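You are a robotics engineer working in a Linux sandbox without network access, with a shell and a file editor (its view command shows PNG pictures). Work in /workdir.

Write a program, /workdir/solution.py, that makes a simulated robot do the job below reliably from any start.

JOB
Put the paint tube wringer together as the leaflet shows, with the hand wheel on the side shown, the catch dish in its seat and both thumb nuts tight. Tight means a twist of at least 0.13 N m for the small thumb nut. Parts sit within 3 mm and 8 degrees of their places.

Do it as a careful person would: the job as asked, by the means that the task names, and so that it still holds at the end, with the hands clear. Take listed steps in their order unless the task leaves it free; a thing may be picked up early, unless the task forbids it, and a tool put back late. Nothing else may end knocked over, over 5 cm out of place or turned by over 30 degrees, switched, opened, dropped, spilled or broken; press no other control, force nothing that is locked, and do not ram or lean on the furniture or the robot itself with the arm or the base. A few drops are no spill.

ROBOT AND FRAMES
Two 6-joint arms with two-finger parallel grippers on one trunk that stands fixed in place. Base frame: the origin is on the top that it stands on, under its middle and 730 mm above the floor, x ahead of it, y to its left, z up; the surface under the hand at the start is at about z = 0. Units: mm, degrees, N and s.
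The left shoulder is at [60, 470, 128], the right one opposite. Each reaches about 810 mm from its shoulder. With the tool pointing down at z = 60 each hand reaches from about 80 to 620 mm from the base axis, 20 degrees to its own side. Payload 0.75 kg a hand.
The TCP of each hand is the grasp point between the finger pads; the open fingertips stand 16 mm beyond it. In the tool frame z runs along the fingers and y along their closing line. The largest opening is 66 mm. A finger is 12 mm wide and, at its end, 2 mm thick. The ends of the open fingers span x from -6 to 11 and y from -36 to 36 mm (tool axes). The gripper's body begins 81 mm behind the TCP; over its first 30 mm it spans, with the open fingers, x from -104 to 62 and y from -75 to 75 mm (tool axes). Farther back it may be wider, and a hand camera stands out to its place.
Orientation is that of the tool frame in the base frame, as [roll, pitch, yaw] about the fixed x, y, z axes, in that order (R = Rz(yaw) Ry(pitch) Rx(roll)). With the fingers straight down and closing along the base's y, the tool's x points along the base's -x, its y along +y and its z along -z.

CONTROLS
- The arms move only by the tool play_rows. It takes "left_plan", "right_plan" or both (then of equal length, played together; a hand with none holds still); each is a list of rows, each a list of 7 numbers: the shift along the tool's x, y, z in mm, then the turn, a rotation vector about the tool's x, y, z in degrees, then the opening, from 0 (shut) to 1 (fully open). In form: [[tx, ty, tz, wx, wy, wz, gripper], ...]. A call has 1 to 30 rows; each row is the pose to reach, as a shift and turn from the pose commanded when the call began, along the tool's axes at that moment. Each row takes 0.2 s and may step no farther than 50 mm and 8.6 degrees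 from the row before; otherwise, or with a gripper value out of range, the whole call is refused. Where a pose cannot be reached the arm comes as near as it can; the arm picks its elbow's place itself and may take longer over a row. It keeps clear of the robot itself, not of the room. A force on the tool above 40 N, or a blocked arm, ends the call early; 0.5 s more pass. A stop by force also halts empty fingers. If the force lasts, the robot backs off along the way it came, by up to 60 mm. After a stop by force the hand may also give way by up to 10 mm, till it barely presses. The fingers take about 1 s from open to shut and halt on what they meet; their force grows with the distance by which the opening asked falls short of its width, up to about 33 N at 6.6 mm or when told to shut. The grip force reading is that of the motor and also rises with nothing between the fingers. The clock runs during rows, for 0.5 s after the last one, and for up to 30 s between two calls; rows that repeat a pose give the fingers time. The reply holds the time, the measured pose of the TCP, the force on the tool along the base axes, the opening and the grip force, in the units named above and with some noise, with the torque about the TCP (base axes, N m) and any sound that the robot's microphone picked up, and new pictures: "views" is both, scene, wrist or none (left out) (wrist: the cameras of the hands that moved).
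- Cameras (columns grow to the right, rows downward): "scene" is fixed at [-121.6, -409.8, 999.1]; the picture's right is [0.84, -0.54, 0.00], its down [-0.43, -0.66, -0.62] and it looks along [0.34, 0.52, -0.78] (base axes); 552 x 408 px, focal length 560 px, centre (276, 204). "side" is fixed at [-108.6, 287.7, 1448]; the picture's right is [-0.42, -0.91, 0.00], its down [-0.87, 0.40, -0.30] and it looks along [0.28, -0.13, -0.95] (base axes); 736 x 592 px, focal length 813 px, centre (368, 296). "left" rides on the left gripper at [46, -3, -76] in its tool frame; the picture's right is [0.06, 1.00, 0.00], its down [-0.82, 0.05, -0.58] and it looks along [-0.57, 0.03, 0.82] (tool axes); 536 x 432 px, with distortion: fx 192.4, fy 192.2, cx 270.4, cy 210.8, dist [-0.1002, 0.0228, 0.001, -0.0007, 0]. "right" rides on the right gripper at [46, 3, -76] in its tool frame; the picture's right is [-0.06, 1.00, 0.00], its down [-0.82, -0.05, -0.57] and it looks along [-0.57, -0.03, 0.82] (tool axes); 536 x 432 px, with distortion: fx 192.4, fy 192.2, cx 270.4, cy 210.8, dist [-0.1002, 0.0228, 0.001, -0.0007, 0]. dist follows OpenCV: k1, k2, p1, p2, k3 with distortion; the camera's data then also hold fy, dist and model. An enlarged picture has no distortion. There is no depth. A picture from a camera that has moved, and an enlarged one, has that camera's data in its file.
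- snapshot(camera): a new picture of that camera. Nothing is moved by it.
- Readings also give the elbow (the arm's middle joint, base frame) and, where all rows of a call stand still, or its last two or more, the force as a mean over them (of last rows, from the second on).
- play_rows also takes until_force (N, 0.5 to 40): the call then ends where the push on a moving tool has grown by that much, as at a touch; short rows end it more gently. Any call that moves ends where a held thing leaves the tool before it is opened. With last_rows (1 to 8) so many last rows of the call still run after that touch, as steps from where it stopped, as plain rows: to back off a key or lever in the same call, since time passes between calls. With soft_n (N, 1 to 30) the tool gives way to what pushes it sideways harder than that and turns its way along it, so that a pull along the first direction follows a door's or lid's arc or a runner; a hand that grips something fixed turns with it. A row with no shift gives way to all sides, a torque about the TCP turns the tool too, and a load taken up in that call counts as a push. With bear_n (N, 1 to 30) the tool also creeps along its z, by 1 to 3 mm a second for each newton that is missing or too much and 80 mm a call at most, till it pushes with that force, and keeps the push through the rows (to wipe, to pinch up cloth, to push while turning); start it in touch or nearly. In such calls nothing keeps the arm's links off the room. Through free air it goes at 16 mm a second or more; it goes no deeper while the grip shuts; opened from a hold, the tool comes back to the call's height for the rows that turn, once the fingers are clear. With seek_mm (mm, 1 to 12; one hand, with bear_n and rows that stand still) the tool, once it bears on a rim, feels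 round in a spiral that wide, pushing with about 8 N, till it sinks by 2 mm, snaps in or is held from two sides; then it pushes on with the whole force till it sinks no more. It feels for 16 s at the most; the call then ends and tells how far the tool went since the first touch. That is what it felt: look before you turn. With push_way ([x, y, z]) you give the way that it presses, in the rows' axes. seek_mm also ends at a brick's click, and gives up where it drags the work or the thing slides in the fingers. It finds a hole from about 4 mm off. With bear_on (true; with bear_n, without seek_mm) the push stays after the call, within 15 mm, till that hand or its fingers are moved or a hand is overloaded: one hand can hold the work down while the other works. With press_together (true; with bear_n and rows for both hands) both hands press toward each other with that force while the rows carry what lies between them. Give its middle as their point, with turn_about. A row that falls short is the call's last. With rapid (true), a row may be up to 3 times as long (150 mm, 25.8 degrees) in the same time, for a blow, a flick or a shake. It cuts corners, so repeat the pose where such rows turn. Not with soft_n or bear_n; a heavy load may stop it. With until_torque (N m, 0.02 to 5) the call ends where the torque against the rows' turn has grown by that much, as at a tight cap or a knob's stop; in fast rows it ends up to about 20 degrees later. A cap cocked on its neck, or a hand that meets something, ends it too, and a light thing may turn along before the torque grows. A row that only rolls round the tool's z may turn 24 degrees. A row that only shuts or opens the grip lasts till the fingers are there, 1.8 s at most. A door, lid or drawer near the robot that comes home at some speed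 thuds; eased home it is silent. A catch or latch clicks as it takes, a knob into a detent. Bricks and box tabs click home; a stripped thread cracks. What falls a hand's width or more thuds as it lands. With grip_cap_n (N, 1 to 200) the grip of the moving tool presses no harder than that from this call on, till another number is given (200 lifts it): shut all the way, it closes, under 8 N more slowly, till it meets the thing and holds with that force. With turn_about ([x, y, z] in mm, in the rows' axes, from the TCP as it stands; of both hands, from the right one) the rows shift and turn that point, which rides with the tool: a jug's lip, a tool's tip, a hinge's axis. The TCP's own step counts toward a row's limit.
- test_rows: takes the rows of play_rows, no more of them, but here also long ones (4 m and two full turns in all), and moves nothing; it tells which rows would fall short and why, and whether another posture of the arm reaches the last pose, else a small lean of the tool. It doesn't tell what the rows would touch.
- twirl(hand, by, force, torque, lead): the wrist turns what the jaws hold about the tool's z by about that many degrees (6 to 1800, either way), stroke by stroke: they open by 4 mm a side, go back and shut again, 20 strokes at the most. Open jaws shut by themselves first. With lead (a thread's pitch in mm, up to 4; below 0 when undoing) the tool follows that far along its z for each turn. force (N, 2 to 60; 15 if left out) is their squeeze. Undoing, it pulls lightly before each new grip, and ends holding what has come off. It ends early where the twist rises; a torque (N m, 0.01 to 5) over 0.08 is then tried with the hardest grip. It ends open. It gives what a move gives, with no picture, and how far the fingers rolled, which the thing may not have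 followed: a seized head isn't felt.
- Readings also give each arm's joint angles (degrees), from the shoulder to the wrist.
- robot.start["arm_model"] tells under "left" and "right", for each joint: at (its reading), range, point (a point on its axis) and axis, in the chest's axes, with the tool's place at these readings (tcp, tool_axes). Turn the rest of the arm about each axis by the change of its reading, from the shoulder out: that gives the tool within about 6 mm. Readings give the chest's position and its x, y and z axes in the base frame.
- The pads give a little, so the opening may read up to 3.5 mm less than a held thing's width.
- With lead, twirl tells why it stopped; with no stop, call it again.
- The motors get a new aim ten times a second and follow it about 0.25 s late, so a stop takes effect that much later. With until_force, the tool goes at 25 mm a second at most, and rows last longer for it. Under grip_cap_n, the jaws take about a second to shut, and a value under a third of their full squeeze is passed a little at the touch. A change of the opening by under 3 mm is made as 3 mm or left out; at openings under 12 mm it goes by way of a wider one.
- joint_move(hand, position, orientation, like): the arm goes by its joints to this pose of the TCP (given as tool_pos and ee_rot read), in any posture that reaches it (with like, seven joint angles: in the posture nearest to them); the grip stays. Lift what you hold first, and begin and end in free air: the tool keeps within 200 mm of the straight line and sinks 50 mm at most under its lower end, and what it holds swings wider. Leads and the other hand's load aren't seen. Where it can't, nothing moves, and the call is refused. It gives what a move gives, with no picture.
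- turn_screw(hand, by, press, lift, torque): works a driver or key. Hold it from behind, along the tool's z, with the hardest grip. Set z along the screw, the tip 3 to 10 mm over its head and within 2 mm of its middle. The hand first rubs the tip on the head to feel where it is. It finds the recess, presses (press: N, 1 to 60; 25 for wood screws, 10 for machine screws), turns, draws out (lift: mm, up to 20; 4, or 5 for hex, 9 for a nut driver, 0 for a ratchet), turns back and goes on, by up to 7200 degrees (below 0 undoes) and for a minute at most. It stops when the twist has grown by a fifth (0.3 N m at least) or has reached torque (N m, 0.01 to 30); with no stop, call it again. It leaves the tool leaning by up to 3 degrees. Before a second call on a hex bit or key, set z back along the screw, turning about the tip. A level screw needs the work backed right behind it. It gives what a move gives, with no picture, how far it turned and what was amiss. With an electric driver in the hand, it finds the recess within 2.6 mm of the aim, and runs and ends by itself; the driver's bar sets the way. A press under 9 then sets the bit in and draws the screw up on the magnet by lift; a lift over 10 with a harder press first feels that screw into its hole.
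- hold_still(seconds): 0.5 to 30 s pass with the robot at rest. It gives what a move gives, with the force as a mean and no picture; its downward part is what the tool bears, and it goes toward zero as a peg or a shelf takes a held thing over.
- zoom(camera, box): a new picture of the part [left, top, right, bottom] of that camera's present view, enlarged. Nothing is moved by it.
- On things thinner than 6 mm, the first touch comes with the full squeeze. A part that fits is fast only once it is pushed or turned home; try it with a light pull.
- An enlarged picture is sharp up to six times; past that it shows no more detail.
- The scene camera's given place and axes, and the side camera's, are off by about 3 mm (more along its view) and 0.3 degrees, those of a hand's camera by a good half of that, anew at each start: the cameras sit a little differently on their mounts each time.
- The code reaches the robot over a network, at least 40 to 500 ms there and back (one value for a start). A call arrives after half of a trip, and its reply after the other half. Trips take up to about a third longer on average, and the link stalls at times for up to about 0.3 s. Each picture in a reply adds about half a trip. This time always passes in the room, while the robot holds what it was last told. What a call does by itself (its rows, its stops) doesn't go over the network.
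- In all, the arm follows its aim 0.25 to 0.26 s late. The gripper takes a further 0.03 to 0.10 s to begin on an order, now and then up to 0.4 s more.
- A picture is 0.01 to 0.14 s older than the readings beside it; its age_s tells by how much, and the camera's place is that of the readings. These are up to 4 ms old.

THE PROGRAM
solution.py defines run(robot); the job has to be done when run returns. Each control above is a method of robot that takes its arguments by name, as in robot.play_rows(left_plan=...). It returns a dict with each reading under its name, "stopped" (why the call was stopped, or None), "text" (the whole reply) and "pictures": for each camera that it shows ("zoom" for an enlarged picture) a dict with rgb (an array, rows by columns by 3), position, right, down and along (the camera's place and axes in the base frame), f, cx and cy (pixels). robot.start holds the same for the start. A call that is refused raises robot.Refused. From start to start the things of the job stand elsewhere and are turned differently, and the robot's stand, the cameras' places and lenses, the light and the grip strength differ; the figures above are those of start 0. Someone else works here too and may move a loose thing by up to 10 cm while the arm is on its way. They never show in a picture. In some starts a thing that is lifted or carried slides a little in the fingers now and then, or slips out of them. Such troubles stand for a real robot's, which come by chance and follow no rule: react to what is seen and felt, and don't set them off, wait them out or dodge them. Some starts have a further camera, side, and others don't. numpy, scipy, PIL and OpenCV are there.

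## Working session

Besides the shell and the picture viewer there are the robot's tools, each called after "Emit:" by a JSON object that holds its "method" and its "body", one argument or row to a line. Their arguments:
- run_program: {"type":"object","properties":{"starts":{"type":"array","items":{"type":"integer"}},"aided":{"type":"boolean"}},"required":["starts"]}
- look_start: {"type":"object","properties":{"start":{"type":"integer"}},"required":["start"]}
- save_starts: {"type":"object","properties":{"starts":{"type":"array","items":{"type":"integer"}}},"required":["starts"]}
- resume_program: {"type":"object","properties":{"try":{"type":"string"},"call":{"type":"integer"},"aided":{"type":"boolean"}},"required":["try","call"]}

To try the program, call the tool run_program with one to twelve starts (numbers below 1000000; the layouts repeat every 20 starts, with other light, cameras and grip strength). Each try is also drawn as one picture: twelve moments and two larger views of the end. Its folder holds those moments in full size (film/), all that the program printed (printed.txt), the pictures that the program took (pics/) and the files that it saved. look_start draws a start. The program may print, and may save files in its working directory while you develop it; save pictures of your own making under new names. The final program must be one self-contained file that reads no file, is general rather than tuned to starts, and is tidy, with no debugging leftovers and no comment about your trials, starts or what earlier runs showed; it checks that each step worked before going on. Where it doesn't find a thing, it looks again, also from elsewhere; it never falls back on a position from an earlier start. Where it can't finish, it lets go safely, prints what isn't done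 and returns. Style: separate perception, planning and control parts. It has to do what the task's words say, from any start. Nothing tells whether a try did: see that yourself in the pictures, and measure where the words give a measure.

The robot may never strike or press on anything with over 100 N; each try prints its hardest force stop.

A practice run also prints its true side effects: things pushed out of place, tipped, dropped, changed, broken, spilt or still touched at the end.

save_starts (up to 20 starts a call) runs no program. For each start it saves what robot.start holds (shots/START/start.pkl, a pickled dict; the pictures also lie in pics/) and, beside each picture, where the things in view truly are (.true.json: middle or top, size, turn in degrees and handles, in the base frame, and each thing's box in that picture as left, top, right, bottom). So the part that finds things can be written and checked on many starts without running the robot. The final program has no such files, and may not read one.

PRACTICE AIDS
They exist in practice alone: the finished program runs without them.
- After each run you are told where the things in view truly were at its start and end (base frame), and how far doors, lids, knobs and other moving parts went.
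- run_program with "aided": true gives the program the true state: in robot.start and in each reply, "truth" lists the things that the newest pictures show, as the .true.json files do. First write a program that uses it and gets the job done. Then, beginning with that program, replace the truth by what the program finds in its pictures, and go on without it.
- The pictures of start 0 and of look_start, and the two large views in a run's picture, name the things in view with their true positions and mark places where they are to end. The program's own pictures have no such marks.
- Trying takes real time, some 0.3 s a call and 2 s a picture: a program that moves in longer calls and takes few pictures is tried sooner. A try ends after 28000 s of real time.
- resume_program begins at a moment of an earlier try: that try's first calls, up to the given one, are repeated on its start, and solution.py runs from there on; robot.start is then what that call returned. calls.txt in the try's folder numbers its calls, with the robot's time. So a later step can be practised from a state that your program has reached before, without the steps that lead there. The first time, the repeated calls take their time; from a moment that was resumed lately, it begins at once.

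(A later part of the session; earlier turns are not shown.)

```bash
cd /workdir && wc -l src/*.py && cat b.sh && cat exp/dbg.py
```

```text
    16 src/00_head.py
   100 src/10_geom.py
   152 src/20_shape.py
   259 src/25_models.py
   202 src/30_view.py
    46 src/40_eyes.py
   211 src/45_find.py
   123 src/50_kin.py
   157 src/55_arm.py
   303 src/60_plan.py
   235 src/70_scout.py
   288 src/80_job.py
  2092 total
cd /workdir; cat src/*.py exp/dbg.py > solution.py; python3 -c "import solution"


# ---------------------------------------------------------------- dev only
import pickle, time, sys, traceback, warnings
warnings.filterwarnings('ignore',message='Gimbal')
np.set_printoptions(precision=2,suppress=True,linewidth=200)
def tw(t): return f"{t[:3].round(1)} {np.degrees(t[3:]).round(1)}"
def show(p): return f"{p[:3,3].round(1)} {Rotation.from_matrix(p[:3,:3]).as_euler('xyz',degrees=True).round(0)}"
class D: rec=[]; log=None; t=0; calls=0; truth=None; n=0; job=None
def log(*a):
    if D.log is None: D.log=open('log.txt','w')
    _print(f"{D.calls:4d} {D.t:5.0f}",*a,file=D.log,flush=True)
_print=print
def print(*a): _print(*a); log('PRINT',*a)
NAMES={id(k.shape):k.name.split()[-2 if 'roller' in k.name or 'bar' in k.name else -1] for k in KINDS}; NAMES[id(FRAME)]='frame'; NAMES[id(LEAFLET)]='leaflet'; NAMES[id(RESTS)]='rests'; NAMES[id(STAND)]='stand'
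class Rec:
    def __init__(s,robot):
        s.r=robot; s.start=dict(robot.start); s.Refused=robot.Refused
        if NOSIDE: s.start['pictures']={k:v for k,v in s.start['pictures'].items() if k!='side'}
    def __getattr__(s,n):
        def f(**k):
            r=getattr(s.r,n)(**k); D.calls+=1; D.t=r.get('time',D.t); D.truth=r.get('truth',D.truth)
            extra=[l for l in r['text'].split('\n') if l and not l.startswith(('left','right','chest','time'))]
            if n not in('zoom','snapshot'):
                if extra: log('  !',n,' | '.join(extra)[:300])
                for h in ('left','right'):
                    if length(r[h+'_force'])>28: log('  ! force',h,r[h+'_force'])
            return r
        return f
_look=Camera.look
def look(self,*a,**k):
    v=_look(self,*a,**k); D.n+=1; v.n=D.n; v.tag=sys._getframe(1).f_code.co_name
    v.rec=dict(n=D.n,call=D.calls,tag=v.tag,f=v.f,centre=v.centre,pose=v.pose,tool=self.arm and self.arm.tool,opening=self.arm and self.arm.opening,fits=[],screens=[(NAMES.get(id(s)),w) for s,w in v.screens]); D.rec.append(v.rec)
    return v
Camera.look=look
def note(view,shape,guess,f):
    if hasattr(view,'rec'):
        view.rec['pose']=view.pose; view.rec['screens']=[(NAMES.get(id(s)),w) for s,w in view.screens]
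        view.rec['fits'].append((NAMES.get(id(shape)),guess,f.pose,f.support))
_locate=locate
def locate(shape,guess,view,*a,**k):
    f=_locate(shape,guess,view,*a,**k); note(view,shape,guess,f)
    log('     .',getattr(view,'n',''),getattr(view,'tag',''),NAMES.get(id(shape)),tw(twist_between(guess,f.pose)),f"{f.support:.2f} w{f.weakest:.2f} n{f.count}",*[f"m{merit(k,f,view):.0f}" for k in KINDS if k.shape is shape])
    return f
_recognise=recognise
def recognise(kinds,view,point,levels,*a,**k):
    t=time.time(); kind,f=_recognise(kinds,view,point,levels,*a,**k); note(view,kind.shape,pose(None,point),f)
    log('   rec',view.n,kind.name,'L'*len(k),point.round(),np.round(levels),'->',show(pose(f.pose[:3,:3],kind.middle(f.pose))),f"{f.support:.2f} w{f.weakest:.2f} m{merit(kind,f,view):.0f} {time.time()-t:.1f}s")
    return kind,f
_leads=leads
def leads(kinds,views,middle,*a):
    t=time.time(); r=_leads(kinds,views,middle,*a); log('  leads',views[0].n,middle.round(),len(r),' '.join(f'{NAMES[id(k.shape)]}{m:.0f}@{p[0]:.0f},{p[1]:.0f}' for m,k,p in sorted(r,key=lambda l:-l[0])[:8]),f"{time.time()-t:.1f}s"); return r
def wrap_(cls,name,fmt,static=False):
    old=getattr(cls,name)
    def new(*a,**k):
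        t=time.time(); t0=D.t; r=old(*a,**k); log(fmt(r,*a,**k),f"({D.t-t0:.0f}s/{time.time()-t:.1f})"); return r
    setattr(cls,name,staticmethod(new) if static else new)
def tr(word): return [(t['centre'],t['yaw']) for t in D.truth or [] if word in t['name'] and t['centre'][2]>50]
wrap_(Planner,'next_move',lambda m,s,*a:f"== {s.kind.name} {m.arm.side} final={m.final} cost {m.cost:.0f} open {m.opening:.0f} {show(m.tool)} -> {show(m.end@m.grasp.tool)}")
wrap_(Arm,'settle',lambda r,s,tool,*a:f"    settle {tw(twist_between(tool,s.tool))} elbow {np.degrees(s.q[2]):.0f}")
wrap_(Arm,'shut',lambda r,s:f"    shut {s.opening}{at(s)}")
_glide=Arm.glide
def glide(s,tool,pace=10.0,free=True):
    _glide(s,tool,pace,free)
    if not free and pace<10: log(f"    push {tw(twist_between(tool,s.tool))}")
Arm.glide=glide
_sb=Scout.sight_built
def sb(s,arm,part,place,sigma):
    r=_sb(s,arm,part,place,sigma); log('    built',part.kind.name,tw(twist_between(place,part.kind.nearest_twin(r[1],place)))); return r
Scout.sight_built=sb
wrap_(Job,'lower',lambda r,arm,tool,step:f"   lower {r} {tw(twist_between(tool,arm.tool))}",True)
wrap_(Job,'stroke',lambda r,arm,step,span,idle,e:f"   stroke {step} idle {idle:.2f} {np.round(np.array(r)*100).astype(int)} open {arm.opening} drift {(arm.tool[:3,3]-D.at).round(1)} {tr('nut')} {tr('frame')}",True)
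def at(arm): D.at=arm.tool[:3,3]; return ''
wrap_(Job,'grip_nut',lambda r,s,arm,*a:f"   nut height {r:.1f} {arm.side}")
wrap_(Job,'carry_out',lambda r,s,step:f"DONE {step.kind.name} frame {show(s.world.frame)}")
wrap_(Scout,'_measure_arm',lambda r,s,arm:f"CAL {arm.side} {len(arm.calibration.sightings)} {(arm.calibration.errors/Calibration.DOUBT).round(1)} frame {show(s.world.frame)}")
wrap_(Scout,'read_leaflet',lambda r,s:f"LEAFLET {r} {[show(l) for l in s.world.leaflets]}")
wrap_(Scout,'search',lambda r,s,*a:f"SEARCH missing {[p.kind.name for p in s.world.missing()]}")
_run=run
def run(robot):
    global NOSIDE
    NOSIDE=int(abs(robot.start['left_force'][0])*10)%2==0; log('noside',NOSIDE); t=time.time()
    try: _run(Rec(robot))
    except Exception as e: log(traceback.format_exc()); _print('CRASH',repr(e)); sys.exit(1)
    finally: log('TRUTH',[(t['name'],t['centre'],t['yaw'],t['tilt']) for t in D.truth or []]); pickle.dump(D.rec,open('rec.pkl','wb')); log('real',round(time.time()-t))
```

```bash
cd /workdir && cat src/80_job.py
```

```text
# ======================================================================================
# The job: putting the wringer together
# ======================================================================================

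class Job:
    ATTEMPTS = 9
    HOVER = 22.0                 # height over a part's way in from which the hand takes aim
    DITHER = ((0, 0), (0, 0), (0.7, 0.5), (-0.7, -0.5), (0.7, -0.7), (-0.7, 0.7))
    ROLL_END = 166.0             # the strokes on a nut run between minus and plus this roll
    SEATED, TIGHT, FIRM = 0.1, 0.2, 0.28      # twists in N m: the nut bears, is tight with a margin, is left

    def __init__(self, robot):
        self.scout = Scout(robot)
        self.steps = leaflet_steps(True)
        self.load = None         # the part in the hand, with its move
        self.hold = None         # that part's pose in the tool's frame

    @property
    def world(self):
        return self.scout.world

    def work(self):
        self.scout.prepare()
        self.steps = leaflet_steps(self.scout.read_leaflet())
        self.scout.search()
        for step in self.steps:
            self.carry_out(step)

    def carry_out(self, step):
        for attempt in range(self.ATTEMPTS):
            try:
                if attempt:
                    self.free_hand()
                    self.look_again(step, attempt)
                if step.part is None:
                    self.fetch(step, attempt)
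                if step.kind is NUT:
                    self.tighten(step)
                step.done = True
                return
            except Setback as setback:
                print(f"{step.kind.name}: {setback}")
        raise Setback(f"the {step.kind.name} could not be fitted")

    def look_again(self, step, attempt):
        """After a setback, checks the frame, the step's place and, if setbacks go on, all loose parts."""
        self.scout.check_frame()
        lost = [part for part in self.world.missing() if part.kind is step.kind]
        if lost and step.part is None:
            middle = step.kind.middle(self.world.frame @ step.place)
            with contextlib.suppress(Setback):
                self.confirm(self.scout.aim(middle, middle + (-70, 0, 170)).arm, lost[0], step)
        if attempt % 3 == 0:
            for part in self.world.parts:
                part.lose()
            self.scout.search()

    def choose(self, step, attempt):
        """The loose part for a step. Parts that have gone missing are looked for first."""
        for part in self.world.missing():
            if part.kind is step.kind or part.last_seen is not None:
                self.scout.search([part.kind], part.last_seen, attempt)
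        parts = [part for part in self.world.parts if part.kind is step.kind and part.pose is not None]
        if not parts:
            raise Setback("it is nowhere to be seen")
        goal = self.world.frame @ step.place
        return min(parts, key=lambda part: part.pose[1, 3] - 2000 * (gap(part.pose, goal)[0] < 40))

    def fetch(self, step, attempt):
        """Brings a part to its place, by way of stops on the table if need be."""
        part = self.choose(step, attempt)
        for _ in range(5):
            move = self.take(part, step)
            if move.final:
                self.insert(move, step)
                self.confirm(move.arm, part, step)
                return
            self.set_down(move.end)
        raise Setback("it cannot be turned the right way up")

    def confirm(self, arm, part, step):
        """Books a part as built in, once the hand sees it in its place."""
        place = shifted(step.place, step.proud * Z)
        mm, degrees = part.kind.miss(self.scout.sight_built(arm, part, place, spread(1.5, 2))[1], place)
        if mm > 3 + step.proud / 4 or degrees > 7 + step.proud:
            raise Setback("it has not stayed in its place")
        part.pose, part.place, step.part = None, place, part

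    def take(self, part, step):
        kind, world = part.kind, self.world
        for _ in range(3):
            planner = Planner(self.scout.arms, world.terrain(part), kind)
            goal = world.frame @ shifted(step.place, step.proud * Z)
            move = planner.next_move(part.pose, goal, step.entry - step.proud + self.HOVER)
            arm, out = move.arm, way_out(move.tool)
            self.scout.travel(arm, shifted(move.tool, Planner.STANDOFF * out))
            seen, planned = self.scout.sight_loose(arm, part), part.pose
            part.pose = world.grounded(kind, seen)
            if np.all(np.array(kind.miss(part.pose, planned)) < (5, 6)):
                break
        else:
            raise Setback("it does not lie still")
        tool = kind.nearest_twin(seen, move.start) @ move.grasp.tool
        arm.open_to(move.opening)
        arm.glide(shifted(tool, 16 * out))
        arm.settle(shifted(tool, 16 * out), 1.2, 2)
        arm.glide(tool, 5)
        arm.settle(tool, 0.6, 1.5, 6)
        part.lose()
        if gap(arm.tool, tool)[0] > 3.5:
            raise Setback("the fingers do not get round it")
        arm.shut()
        if not -3.5 < arm.opening - move.grasp.width < 1.5:
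            raise Setback("the fingers have missed it")
        self.load, self.hold = (part, move), inverse(move.grasp.tool)
        arm.glide(shifted(tool, 22 * Z), 7)
        self.check_hold()
        return move

    def holds(self):
        return self.load is not None and self.load[1].arm.opening > 4

    def check_hold(self):
        part, move = self.load
        if not self.holds():
            raise Setback("it has slipped out")
        self.hold = self.scout.sight_held(move.arm, part.kind, self.hold)

    def bring_over(self, where, height):
        part, move = self.load
        tool = shifted(where, height * Z) @ inverse(self.hold)
        self.scout.travel(move.arm, tool, carry(self.hold, part.kind.shape.filling), 15)

    def let_go(self, rise):
        part, move = self.load
        arm = move.arm
        arm.glide(arm.tool, free=False)
        part.lose(part.kind.middle(arm.tool @ self.hold))
        self.load = None
        arm.open_to(move.grasp.width + Planner.RELEASE)
        arm.glide(shifted(arm.tool, rise * way_out(arm.tool)), 7)
        arm.open_to(arm.WIDEST)

    def set_down(self, where):
        part, move = self.load
        self.bring_over(where, 20)
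        move.arm.settle(shifted(where, 10 * Z) @ inverse(self.hold), 1.2, 2, 4)
        move.arm.glide(shifted(where, -3 * Z) @ inverse(self.hold), 3, free=False)
        self.let_go(Planner.STANDOFF)
        part.pose = where

    def insert(self, move, step):
        """Lowers the held part into its place, feeling that it goes in, and lets go."""
        arm, part = move.arm, self.load[0]
        place = shifted(inverse(self.world.frame) @ move.end, -step.proud * Z)
        self.bring_over(self.world.frame @ place, step.entry + self.HOVER)
        for dither in self.DITHER:
            self.check_hold()
            frame = self.scout.sight_seat(arm, part.kind, place, [(part.kind.shape, arm.tool @ self.hold)])
            place = part.kind.nearest_twin(place, inverse(frame) @ arm.tool @ self.hold)
            tool = frame @ shifted(place, (*dither, 0)) @ inverse(self.hold)
            hover = shifted(tool, (step.entry + self.HOVER) * Z)
            if not arm.reaches(hover, -3.0) or angle_between(tool[:3, 2], (move.end @ move.grasp.tool)[:3, 2]) > 25:
                raise Setback("it has turned too far in the fingers")
            if gap(arm.tool, hover)[0] < 12 and self.lower(arm, tool, step):
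                break
            arm.glide(hover, 5)
        else:
            raise Setback("it does not go in")
        self.let_go(max(Planner.STANDOFF, step.entry + 20))

    @staticmethod
    def lower(arm, tool, step):
        """Goes down to a tool pose in stages; returns False where the part catches on the way."""
        above = shifted(tool, (step.entry + 4) * Z)
        arm.glide(above, 6)
        arm.settle(above, 0.4)
        for height in [*np.arange(step.entry - 7, step.proud + 3, -14), step.proud - 3]:
            arm.glide(shifted(tool, height * Z), 2 if height > step.entry - 12 else 4, free=False)
            if arm.tool[2, 3] - tool[2, 3] > height + 4.8:
                arm.glide(shifted(tool, (height - 5) * Z), 2, free=False)
                if arm.tool[2, 3] - tool[2, 3] > height + 4.8:
                    return False
        return True

    def tighten(self, step):
        """Runs a nut down its stud stroke by stroke, then twists it tight by the wrist's torque."""
        stud = (self.world.frame @ step.place)[:3, 3]
        arm = min(self.scout.arms, key=lambda arm: length(stud - arm.kinematics.shoulder - arm.calibration.offset))
        self.scout.travel(arm, upright(arm, stud + 50 * Z, -self.ROLL_END + 6), headroom=20)
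        arm.open_to(42)
        idle, seated, height = [], False, np.inf
        for _ in range(20):
            arm.roll_to(-self.ROLL_END - 4)
            idle.append(arm.roll(4))
            height = min(self.grip_nut(arm, step, 3.0 if seated else 1.0), height - 0.8)
            if seated:
                twists = self.stroke(arm, 4, 56, np.median(idle), self.FIRM)
            else:
                span = 2 * self.ROLL_END - 2
                twists = self.stroke(arm, span if height > 2.8 else 23.5, span, np.median(idle), self.SEATED)
            arm.roll(-1)
            arm.glide(arm.tool, free=False)
            arm.open_to(42)
            if seated and np.mean(sorted(twists)[-2:]) > self.TIGHT:
                break
            seated = max(twists) > self.SEATED
        else:
            raise Setback("it does not come tight")
        arm.glide(upright(arm, arm.tool[:3, 3] + 30 * Z, arm.posture(arm.tool)[5]), 6)
        arm.open_to(arm.WIDEST)
        if gap(step.part.place, step.place)[0] > 2.8:
            raise Setback("it binds above its seat")

    def grip_nut(self, arm, step, pad_x):
        """Shuts the upright hand on the nut on its stud; returns the nut's height over its seat."""
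        try:
            frame, nut = self.scout.sight_built(arm, step.part, step.part.place, spread((0.15, 0.15, 4), 0.5))
        except Setback:
            step.part.lose((self.world.frame @ step.place)[:3, 3])
            step.part.place, step.part = None, None
            raise
        height = float(np.clip(nut[2, 3] - step.place[2, 3], 0, step.entry))
        step.part.place = shifted(step.place, height * Z)
        tip = NUT.middle(frame @ nut) - 2.5 * Z
        tool = upright(arm, tip + FINGERTIP * Z, arm.posture(arm.tool)[5]) @ pose(None, -pad_x * X)
        if arm.tool[2, 3] > tool[2, 3] + 8:
            arm.glide(tool, 5)
        arm.settle(tool, 0.6, 1.5)
        arm.shut()
        if abs(arm.opening - 24.8) > 2:
            raise Setback("the fingers have missed it")
        arm.glide(shifted(arm.tool, -1.5 * Z), free=False)
        return height

    @staticmethod
    def stroke(arm, step, span, idle, enough):
        """Rolls on in steps till the twist is enough or the nut slides; returns the twists felt."""
        width, twists = arm.opening, []
        for _ in range(int(span / step)):
            twists.append(arm.roll(step) - idle)
            if twists[-1] > enough:
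                twists.append(arm.roll(0) - idle)
            if np.mean(twists[-2:]) > enough or arm.opening < width - 1.8:
                break
        return twists

    def free_hand(self):
        """Puts back whatever the working hand still holds, opens it and lifts it clear."""
        arm = self.scout.active
        if arm is None:
            return
        if not self.holds():
            if self.load is not None:
                self.load[0].lose(arm.tool[:3, 3])
            self.load = None
            arm.glide(arm.tool, free=False)
            arm.open_to(arm.opening + 10)
        arm.glide(raised(arm, 40), 7)
        if arm.adrift:
            arm.swing_to(arm.tool)
        if self.load is not None:
            self.set_down(self.load[1].start)
        arm.open_to(arm.WIDEST)

    def finish(self):
        """Leaves the hands empty and clear, and tells what is not done."""
        for _ in range(3):
            try:
                if not all(step.done for step in self.steps):
                    self.free_hand()
                self.scout.park()
                break
            except Setback as setback:
                print(f"Clearing the hands: {setback}")
        left = [step.kind.name for step in self.steps if not step.done]
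        print("Not done: " + ", ".join(left) if left else "The wringer is together and both nuts are tight.")


def run(robot):
    job = Job(robot)
    try:
        job.work()
    except Setback as setback:
        print(f"Giving up: {setback}")
    job.finish()
```

```bash
cd /workdir && cat src/00_head.py src/10_geom.py src/20_shape.py src/25_models.py
```

```text
"""Assembles the paint tube wringer with two light arms, guided by their cameras.

The file has five parts: geometry, models of the things, perception, control and planning.
Lengths are in mm. Poses are 4 x 4 matrices in the base frame unless their name says otherwise.
"""
import contextlib
import functools
import itertools

import cv2
import numpy as np
from scipy import ndimage
from scipy.optimize import least_squares
from scipy.spatial import ConvexHull
from scipy.spatial.transform import Rotation


# ======================================================================================
# Geometry
# ======================================================================================

X, Y, Z = np.eye(3)


def unit(v):
    v = np.asarray(v, float)
    return v / np.maximum(np.linalg.norm(v, axis=-1, keepdims=True), 1e-12)


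def length(v):
    return float(np.linalg.norm(v))


def wrap(degrees, period=360.0):
    return (degrees + period / 2) % period - period / 2


def heading(v):
    return float(np.degrees(np.arctan2(v[1], v[0])))


def flat(v):
    return np.array([v[0], v[1], 0.0])


def grid(*ranges):
    return np.stack(np.meshgrid(*ranges, indexing="ij"), axis=-1).reshape(-1, len(ranges))


def angle_between(a, b):
    return float(np.degrees(np.arccos(np.clip(unit(a) @ unit(b), -1, 1))))


def exp_rot(w):
    return cv2.Rodrigues(np.array(w, float))[0]


def log_rot(rot):
    return Rotation.from_matrix(rot).as_rotvec()


def turn(axis, degrees):
    return exp_rot(unit(axis) * np.radians(degrees))


def swing(a, b):
    """The smallest rotation that takes direction a to direction b."""
    axis = np.cross(a, b)
    return turn(axis if length(axis) > 1e-9 else np.cross(a, (0.3, 0.5, 0.7)), angle_between(a, b))


def pose(rot=None, at=(0, 0, 0)):
    out = np.eye(4)
    if rot is not None:
        out[:3, :3] = rot
    out[:3, 3] = at
    return out


def inverse(p):
    return pose(p[:3, :3].T, -p[:3, :3].T @ p[:3, 3])


def carry(p, points):
    return np.asarray(points, float) @ p[:3, :3].T + p[:3, 3]


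def shifted(p, by):
    return pose(p[:3, :3], p[:3, 3] + by)


def turned(p, rot, about=None):
    """Pose p after a rotation about a point, by default its own origin."""
    about = p[:3, 3] if about is None else about
    return pose(rot @ p[:3, :3], about + rot @ (p[:3, 3] - about))


def nudged(p, twist):
    return pose(exp_rot(twist[3:]) @ p[:3, :3], p[:3, 3] + twist[:3])


def twist_between(a, b):
    """Shift and rotation vector (radians) that take pose a to pose b."""
    return np.r_[b[:3, 3] - a[:3, 3], log_rot(b[:3, :3] @ a[:3, :3].T)]


def gap(a, b):
    """Distance and angle (degrees) between two poses."""
    twist = twist_between(a, b)
    return length(twist[:3]), float(np.degrees(length(twist[3:])))


def spread(mm, degrees):
    """Standard deviations of a twist."""
    return np.r_[np.ones(3) * mm, np.ones(3) * np.radians(degrees)]


# ======================================================================================
# Models of the things
# ======================================================================================

class Shape:
    """A rigid body made of convex solids, with sample points on the edges that a camera sees."""

    def __init__(self, spacing=2.0):
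        self.spacing = spacing
        self.corners = []                 # per solid: its corner points
        self.planes = []                  # per solid: outward planes, n . x + d <= 0 inside
        self.paints = []                  # per solid: the name of its colour
        self.rods = []                    # round solids, whose outline depends on the view
        self.samples = np.zeros((0, 9))   # point, tangent and outward direction

    def solid(self, corners, paint=None):
        corners = np.asarray(corners, float)
        self.corners.append(corners)
        self.planes.append(np.unique(ConvexHull(corners).equations.round(6), axis=0))
        self.paints.append(paint)

    def _fractions(self, size):
        count = max(1, int(round(size / self.spacing + 0.13)))
        return ((np.arange(count) + 0.5) / count)[:, None]

    def _add(self, points, tangents, outward):
        rows = np.hstack(np.broadcast_arrays(points, unit(tangents), unit(outward)))
        self.samples = np.vstack([self.samples, rows])

    def line(self, a, b, outward):
        a, b = np.asarray(a, float), np.asarray(b, float)
        self._add(a + self._fractions(length(b - a)) * (b - a), b - a, outward)

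    def prism(self, outline, sweep, paint, edges=True):
        """A convex outline swept along a vector."""
        outline, sweep = np.asarray(outline, float), np.asarray(sweep, float)
        self.solid(np.vstack([outline, outline + sweep]), paint)
        following = np.roll(outline, -1, axis=0)
        sides = unit(np.cross(following - outline, sweep))
        sides *= np.sign(np.sum(sides * (outline - outline.mean(0)), axis=1))[:, None]
        for i in range(len(outline) if edges else 0):
            self.line(outline[i], following[i], sides[i] - unit(sweep))
            self.line(outline[i] + sweep, following[i] + sweep, sides[i] + unit(sweep))
            self.line(outline[i], outline[i] + sweep, sides[i] + sides[i - 1])

    def box(self, xs, ys, zs, paint=None, edges=True):
        outline = [(xs[i], ys[j], zs[0]) for i, j in ((0, 0), (1, 0), (1, 1), (0, 1))]
        self.prism(outline, (zs[1] - zs[0]) * Z, paint, edges)

    @staticmethod
    def _spokes(axis, fractions):
        first = unit(np.cross(axis, Y if abs(axis[1]) < 0.9 else X))
        return np.cos(2 * np.pi * fractions) * first + np.sin(2 * np.pi * fractions) * np.cross(axis, first)

    def circle(self, centre, facing, radius, hollow=False):
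        spokes = self._spokes(facing, self._fractions(max(2 * np.pi * radius, 16 * self.spacing)))
        self._add(centre + radius * spokes, np.cross(facing, spokes), facing + (-spokes if hollow else spokes))

    def rod(self, a, b, radius, paint, bevels=(0.0, 0.0)):
        """A cylinder from a to b. A bevel of None leaves the edge of that end out."""
        a, b = np.asarray(a, float), np.asarray(b, float)
        axis = unit(b - a)
        spokes = self._spokes(axis, np.arange(16)[:, None] / 16)
        rings, ends = [], []
        for end, facing, bevel in ((a, -axis, bevels[0]), (b, axis, bevels[1])):
            ends.append(end - (bevel or 0) * facing)
            rings.append(ends[-1] + radius * spokes)
            if bevel:
                rings.append(end + (radius - bevel) * spokes)
            if bevel is not None:
                self.circle(end, facing, radius - bevel)
        self.solid(np.vstack(rings), paint)
        self.rods.append((ends[0] + self._fractions(length(b - a)) * (ends[1] - ends[0]), axis, radius))

    def weld(self):
        """Drops the edge samples that lie where two solids join."""
        points, tangents, outward = np.hsplit(self.samples, 3)
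        across = np.cross(tangents, outward)
        buried = [self.contains(points + 0.05 * outward + side * 0.2 * across) for side in (-1, 1)]
        seam = (buried[0] | buried[1]) & ~self.contains(points + 0.1 * outward)
        self.samples = self.samples[~seam & ~(buried[0] & buried[1])]

    def include(self, other, where, edges):
        """Adds another shape at a pose, with or without its edges."""
        for corners, paint in zip(other.corners, other.paints):
            self.solid(carry(where, corners), paint)
        if edges:
            points, tangents, outward = np.hsplit(other.samples, 3)
            self._add(carry(where, points), tangents @ where[:3, :3].T, outward @ where[:3, :3].T)
            self.rods += [(carry(where, middles), where[:3, :3] @ axis, radius) for middles, axis, radius in other.rods]

    def finish(self):
        self.hull = np.vstack(self.corners)
        self.hull = self.hull[ConvexHull(self.hull).vertices]
        self.middle = (self.hull.min(0) + self.hull.max(0)) / 2
        self.radius = float(np.linalg.norm(self.hull - self.middle, axis=1).max())
        self.balls = [(c.mean(0), np.linalg.norm(c - c.mean(0), axis=1).max()) for c in self.corners]
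        return self

    def filling(self):
        """Points all through the body, a few mm apart."""
        sides = zip(self.hull.min(0), self.hull.max(0))
        points = grid(*[np.linspace(low, high, 2 * int((high - low) / 14) + 3) for low, high in sides])
        return np.vstack([points[self.clearance(points) < 1], self.hull])

    def painted(self, paint):
        """Points inside the solids of one colour."""
        return np.vstack([corners.mean(0) + share * (corners - corners.mean(0)) for share in (0.5, 0.8)
                          for corners, own in zip(self.corners, self.paints) if own == paint])

    def clearance(self, points):
        """For each point, about its distance from the body; negative inside."""
        return np.min([(points @ p[:, :3].T + p[:, 3]).max(1) for p in self.planes], axis=0)

    def contains(self, points):
        return self.clearance(points) < 0

    def hides(self, points, eye):
        """Which points lie behind the body as seen from the eye, all in the body's frame."""
        hidden = np.zeros(len(points), bool)
        rays = points - eye
        ways = unit(rays)
        for planes, (centre, radius) in zip(self.planes, self.balls):
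            near = (centre - eye) @ (centre - eye) - (ways @ (centre - eye)) ** 2 < radius ** 2
            near = np.flatnonzero(near & ~hidden)
            if len(near):
                height = planes[:, :3] @ eye + planes[:, 3]
                slope = rays[near] @ planes[:, :3].T
                slope[np.abs(slope) < 1e-9] = 1e-9
                meet = -height / slope
                enter = np.where(slope < 0, meet, 0).max(1)
                leave = np.where(slope > 0, meet, 1).min(1)
                hidden[near] = np.maximum(enter, 0) < np.minimum(leave, 1)
        return hidden

    def edges(self, eye):
        """All edge samples for an eye in the body's frame, hidden ones included."""
        rows = [self.samples]
        for middles, axis, radius in self.rods:
            offset = eye - middles[0] - ((eye - middles[0]) @ axis) * axis
            lean = min(radius / max(length(offset), 1e-6), 1.0)
            for side in (-1, 1):
                normal = lean * unit(offset) + side * np.sqrt(1 - lean ** 2) * np.cross(axis, unit(offset))
                rows.append(np.hstack(np.broadcast_arrays(middles + radius * normal, axis, normal)))
        return np.vstack(rows)

    def seen_edges(self, eye):
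        rows = self.edges(eye)
        return rows[~self.hides(rows[:, :3] + 0.12 * rows[:, 6:], eye)]


# The frame's origin lies on the board between the posts. The rollers run along its y and the
# dish lies towards its -x. The origins of the rollers are their middles, those of the other
# parts the middles of their undersides.
BOARD_TOP = 12.0
POST_TOP, STUD_TOP, BRIDGE_TOP = 68.0, 88.1, 76.0
STUDS = ((16, 45), (-16, -45))
SEAT = np.array([-57.1, 0, 11.8])
FINGERTIP = 16.0
SHEET_UP = turn(Y, 30) @ Z


def frame_shape():
    shape = Shape(3.0)
    shape.box((-87.7, 35.9), (-52.7, 52.7), (2, SEAT[2]), "green")
    post = ((4.6, SEAT[2]), (23.9, SEAT[2]), (23.9, 65.8), (22.1, POST_TOP), (6.5, POST_TOP), (4.6, 64.9))
    for x, y in STUDS:
        shape.box((-4.6, 4.6), (y - 5.9, y + 5.9), (SEAT[2], 19.9), "green")
        for side in (-1, 1):
            shape.prism([(side * across, y - 5.9, z) for across, z in post], 11.8 * Y, "green")
        shape.rod((x, y, POST_TOP), (x, y, STUD_TOP), 2.95, "steel", (0, 1.0))
    shape.weld()
    shape.circle(SEAT, Z, 25.15, hollow=True)
    return shape.finish()


def roller_shape(with_wheel):
    shape = Shape(2.0)
    shape.rod(-38 * Y, 38 * Y, 9.9, "steel", (1.7, 1.7))
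    shape.rod(38 * Y, 53 * Y, 4, "steel", (None, 0.3))
    if with_wheel:
        shape.rod(-38 * Y, -56.2 * Y, 4, "steel", (None, None))
        shape.rod(-56.2 * Y, -71 * Y, 15.5, "red", (2.0, 2.0))
    else:
        shape.rod(-38 * Y, -53 * Y, 4, "steel", (None, 0.3))
    return shape.finish()


def block_shape():
    shape = Shape(1.2)
    web = ((2.2, 0), (4.1, 1.8), (4.1, 19.4), (-4.1, 19.4), (-4.1, 1.8), (-2.2, 0))
    flange = ((8.0, 7.2), (10.7, 7.2), (10.7, 19.4), (6.65, 19.4), (6.65, 9.2))
    shape.prism([(x, -6.65, z) for x, z in web], 13.3 * Y, "brass")
    for side in (-1, 1):
        shape.prism([(-10, side * y, z) for y, z in flange], 20 * X, "brass")
    shape.weld()
    return shape.finish()


def bridge_shape():
    shape = Shape(2.0)
    shape.box((-24, 24), (-55, 55), (0, 8), "steel")
    for x, y in STUDS:
        shape.circle(np.array([x, y, 8.0]), Z, 3.75, hollow=True)
        shape.circle(np.array([x, y, 0.0]), -Z, 3.75, hollow=True)
    return shape.finish()


def nut_shape():
    shape = Shape(1.2)
    shape.rod(4 * Z, 14 * Z, 12.8, "brass", (0, 0.3))
    shape.rod(0 * Z, 4 * Z, 5.7, "brass", (0, None))
    shape.circle(14 * Z, Z, 3.35, hollow=True)
    shape.circle(0 * Z, -Z, 3.35, hollow=True)
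    return shape.finish()


def dish_shape():
    shape = Shape(2.0)
    shape.rod(0 * Z, 18 * Z, 24, "white", (1.8, 0.2))
    shape.circle(18 * Z, Z, 20.7, hollow=True)
    return shape.finish()


def board_shape():
    shape = Shape(3.0)
    shape.box((-160, 120), (-430, 430), (-BOARD_TOP, 0))
    return shape.finish()


def rests_shape():
    """The wooden rests that are fixed on the board."""
    shape = Shape()
    for x, y in itertools.product((25, -65), (160, 250)):
        shape.box((x - 8, x + 8), (y - 4, y + 4), (0, 20), edges=False)
    for x in (22, 8, -53, -67):
        shape.box((x - 3, x + 3), (328, 342), (0, 7), edges=False)
    for y in (-165, -225):
        shape.box((5, 45), (y - 6, y + 6), (0, 10), edges=False)
    return shape.finish()


def leaflet_shape():
    """The leaning sheet with its prop and its printed grid; the origin is the middle of its foot."""
    shape = Shape(8.0)
    shape.prism([-210 * Y, 305 * SHEET_UP - 210 * Y, 193 * X - 210 * Y], 420 * Y, None, edges=False)
    facing = np.cross(SHEET_UP, Y)
    for up in (10, 100, 190, 280):
        shape.line(up * SHEET_UP - 200 * Y, up * SHEET_UP + 200 * Y, facing)
    for y, low in ((200, 10), (100, 100), (0, 10), (-100, 100), (-200, 190)):
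        shape.line(low * SHEET_UP + y * Y, 280 * SHEET_UP + y * Y, facing)
    return shape.finish()


def stand_shape():
    """The robot's own pole and the feet of its arms."""
    shape = Shape()
    shape.rod(0 * Z, 900 * Z, 55, None)
    for side in (-1, 1):
        foot = np.array([60, side * 470, 0])
        shape.rod(foot, foot + 22 * Z, 110, None)
        shape.rod(foot, foot + 170 * Z, 72, None)
    return shape.finish()


# A finger's cross sections: tool z, least and greatest x, inner face and outer face from the jaw.
FINGER = ((16, -2.5, 9.5, 0, 3), (0, -8, 13, 1.2, 11), (-25, -18, 21, 4, 21), (-48, -26, 33, 6, 26), (-81, -26, 33, 6, 28))


def finger_screens(opening):
    """The two fingers, a little larger than they are, as things that hide others."""
    shape = Shape()
    for side, pair in itertools.product((-1, 1), zip(FINGER, FINGER[1:])):
        shape.solid([(x, side * (opening / 2 + y), z) for z, x0, x1, y0, y1 in pair
                     for x in (x0, x1) for y in (y0 - 0.7, y1 + 2)])
    return shape.finish()


def finger_outlines(opening):
    """The edges of the fingertips that the hand's own camera sees."""
    shape = Shape(0.8)
    for side in (-1, 1):
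        near, far = (np.array([x, side * (opening / 2 - 0.15), 15.0]) for x in (8.4, -1.0))
        outer = near + side * 3.96 * Y
        shape.line(0.9 * near + 0.1 * far, 0.1 * near + 0.9 * far, Z)
        for corner, way in ((far, (-0.384, side * 0.11, -1)), (outer, (0.19, side * 0.467, -1))):
            shape.line(corner + 2 * np.array(way), corner + 20 * np.array(way), Z)
    shape.box((-1, 1), (-1, 1), (39, 41), edges=False)
    return shape.finish()


@functools.lru_cache(maxsize=64)
def hand_points(opening):
    """Points on the fingertips, on the rest of the fingers and on the gripper's body."""
    fingers = []
    for z in (16, 12, 8, 3, -3, -10, -18, -28, -38, -48, -62):
        x0, x1, y0, y1 = (np.interp(-z, -np.array(FINGER)[:, 0], column) for column in np.array(FINGER).T[1:])
        ys = opening / 2 + np.linspace(y0, y1, 2 if z > 5 else 3)
        fingers.append(grid(np.linspace(min(x0, -6), max(x1, 11), 5), np.r_[ys, -ys], [z]))
    fingers = np.vstack(fingers)
    body = np.vstack([grid(np.linspace(-35, 35, 5), np.linspace(-75, 75, 9), [-81, -125]),
                      grid(np.linspace(-110, -50, 4), [-28, 0, 28], [-81, -135]),
                      grid([45, 64], [-24, 0, 24], [-72, -125]),
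                      grid([-35, 0, 35], [-35, 0, 35], [-170, -225])])
    return fingers[fingers[:, 2] > -5], fingers[fingers[:, 2] <= -5], body


class Grasp:
    """Where the tool stands in a part's frame when it holds it."""

    def __init__(self, tool, width, cost):
        self.tool, self.width, self.cost = tool, width, cost


def grasps_round(closing, width, spots, depths, pad_x=2.5, most=180):
    """Grasps that close along one axis of a part, from all sides of that axis.

    A spot is a point between the pads with its cost, a depth how far the fingertips pass it.
    """
    grasps = []
    for pitch, sign, (spot, cost) in itertools.product(np.arange(-172.5, 181, 7.5), (-1, 1), spots):
        approach = turn(closing, pitch) @ -Z
        rot = np.column_stack([np.cross(sign * closing, approach), sign * closing, approach])
        for rank, depth in enumerate(depths if abs(pitch) <= most else ()):
            tool = pose(rot, spot - rot @ (pad_x, 0, FINGERTIP - depth))
            grasps.append(Grasp(tool, width, cost + 6 * rank))
    return grasps


class Kind:
    """A kind of part: its shape, the turns that leave it the same, how it can lie and be held."""

    def __init__(self, name, shape, grasps, ups, axis=None, flip=None):
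        self.name, self.shape, self.grasps, self.axis = name, shape, grasps, axis
        self.tools = np.array([grasp.tool for grasp in grasps])
        self.rests = [turn(X, 180) if up[2] < -0.5 else swing(up, Z) for up in ups]
        self.flips = [pose()] + ([] if flip is None else [pose(turn(flip, 180))])
        spins = [pose()] if axis is None else [pose(turn(axis, a)) for a in np.arange(0, 360, 10)]
        self.twins = np.array([spin @ other for spin in spins for other in self.flips])

    def levelled(self, where):
        """The same pose with a lying roller's z turned upward."""
        if self.axis is not Y:
            return where
        along = where[:3, 1]
        across = unit(np.cross(along, Z))
        return pose(np.column_stack([across, along, np.cross(across, along)]), where[:3, 3])

    def nearest_twin(self, where, other):
        """Of the poses that look like where, the one nearest to the other pose."""
        twins = [where @ flip for flip in self.flips]
        if self.axis is not None:
            axis = other[:3, :3] @ self.axis
            twins = [pose(swing(axis, twin[:3, :3] @ self.axis) @ other[:3, :3], twin[:3, 3]) for twin in twins]
        return min(twins, key=lambda twin: gap(twin, other)[1])

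    def miss(self, where, other):
        """Distance of the middles and angle between two poses of this part."""
        twin = self.nearest_twin(where, other)
        return length(self.middle(twin) - self.middle(other)), gap(twin, other)[1]

    def middle(self, where):
        return carry(where, self.shape.middle)

    def centred(self, rot, middle):
        return pose(rot, middle - rot @ self.shape.middle)

    def height(self, rot):
        """How high the middle stands over level ground."""
        return -((self.shape.hull - self.shape.middle) @ rot[2]).min()

    def leans(self):
        """The other ways up, some 20 degrees apart, that the part has when it leans on something."""
        ups, apart = [rest[2] for rest in self.rests], np.radians(28 - self.shape.radius / 8)
        for bearing, slope in grid(range(0, 360, 6), range(0, 180, 3)):
            up = turn(Z, bearing + 90) @ turn(Y, slope) @ Z
            if np.max(self.twins[:, :3, :3] @ up @ np.transpose(ups)) < np.cos(apart):
                ups.append(up)
        return [swing(up, Z) for up in ups[len(self.rests):]]

    def attitudes(self, rests, step_mm):
        """These ways up, each turned about the vertical in steps that move the rim by about step_mm."""
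        found = []
        for rest in rests:
            round_, even = (self.miss(pose(turn(Z, a) @ rest), pose(rest))[1] < 1 for a in (90, 180))
            period = 180 if even else 360
            count = 1 if round_ else int(np.ceil(np.radians(period) * self.shape.radius / step_mm))
            found += [turn(Z, period * i / count) @ rest for i in range(count)]
        return found


def roller_grasps(balance):
    spots = [((balance + y) * Y, abs(y)) for y in (0, 10, -10, 20, -20)]
    return grasps_round(X, 20.0, spots, (7.0, 5.0), most=38)


FRAME, BOARD, RESTS, LEAFLET, STAND = frame_shape(), board_shape(), rests_shape(), leaflet_shape(), stand_shape()
WHEEL_ROLLER = Kind("hand wheel roller", roller_shape(True), roller_grasps(-3), [turn(X, 3.5) @ Z], axis=Y)
PLAIN_ROLLER = Kind("plain roller", roller_shape(False), roller_grasps(0), [Z], axis=Y, flip=Z)
BLOCK = Kind("bearing block", block_shape(),
             grasps_round(Y, 21.4, [(14.5 * Z, 0)], (4.5,))
             + grasps_round(X, 20.0, [(13.3 * Z + y * Y, 25) for y in (-8.7, 8.7)], (4.0,)),
             [Z, X, Y, -Z, turn(Y, 44) @ Z, turn(X, 61) @ Z], flip=Z)
BRIDGE = Kind("bridge bar", bridge_shape(),
              grasps_round(X, 48.0, [(4 * Z + y * Y, 3 * abs(y)) for y in (0, 14, -14)], (6.0, 2.0), most=46), [Z], flip=Z)
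NUT = Kind("thumb nut", nut_shape(), grasps_round(X, 25.8, [(9 * Z, 0)], (6.0, 3.5), pad_x=0.5), [Z, -Z, X], axis=Z)
DISH = Kind("catch dish", dish_shape(), grasps_round(X, 48.0, [(12 * Z, 0)], (4.5, 2.5)), [Z, -Z], axis=Z)
KINDS = (WHEEL_ROLLER, PLAIN_ROLLER, BLOCK, BRIDGE, NUT, DISH)
```

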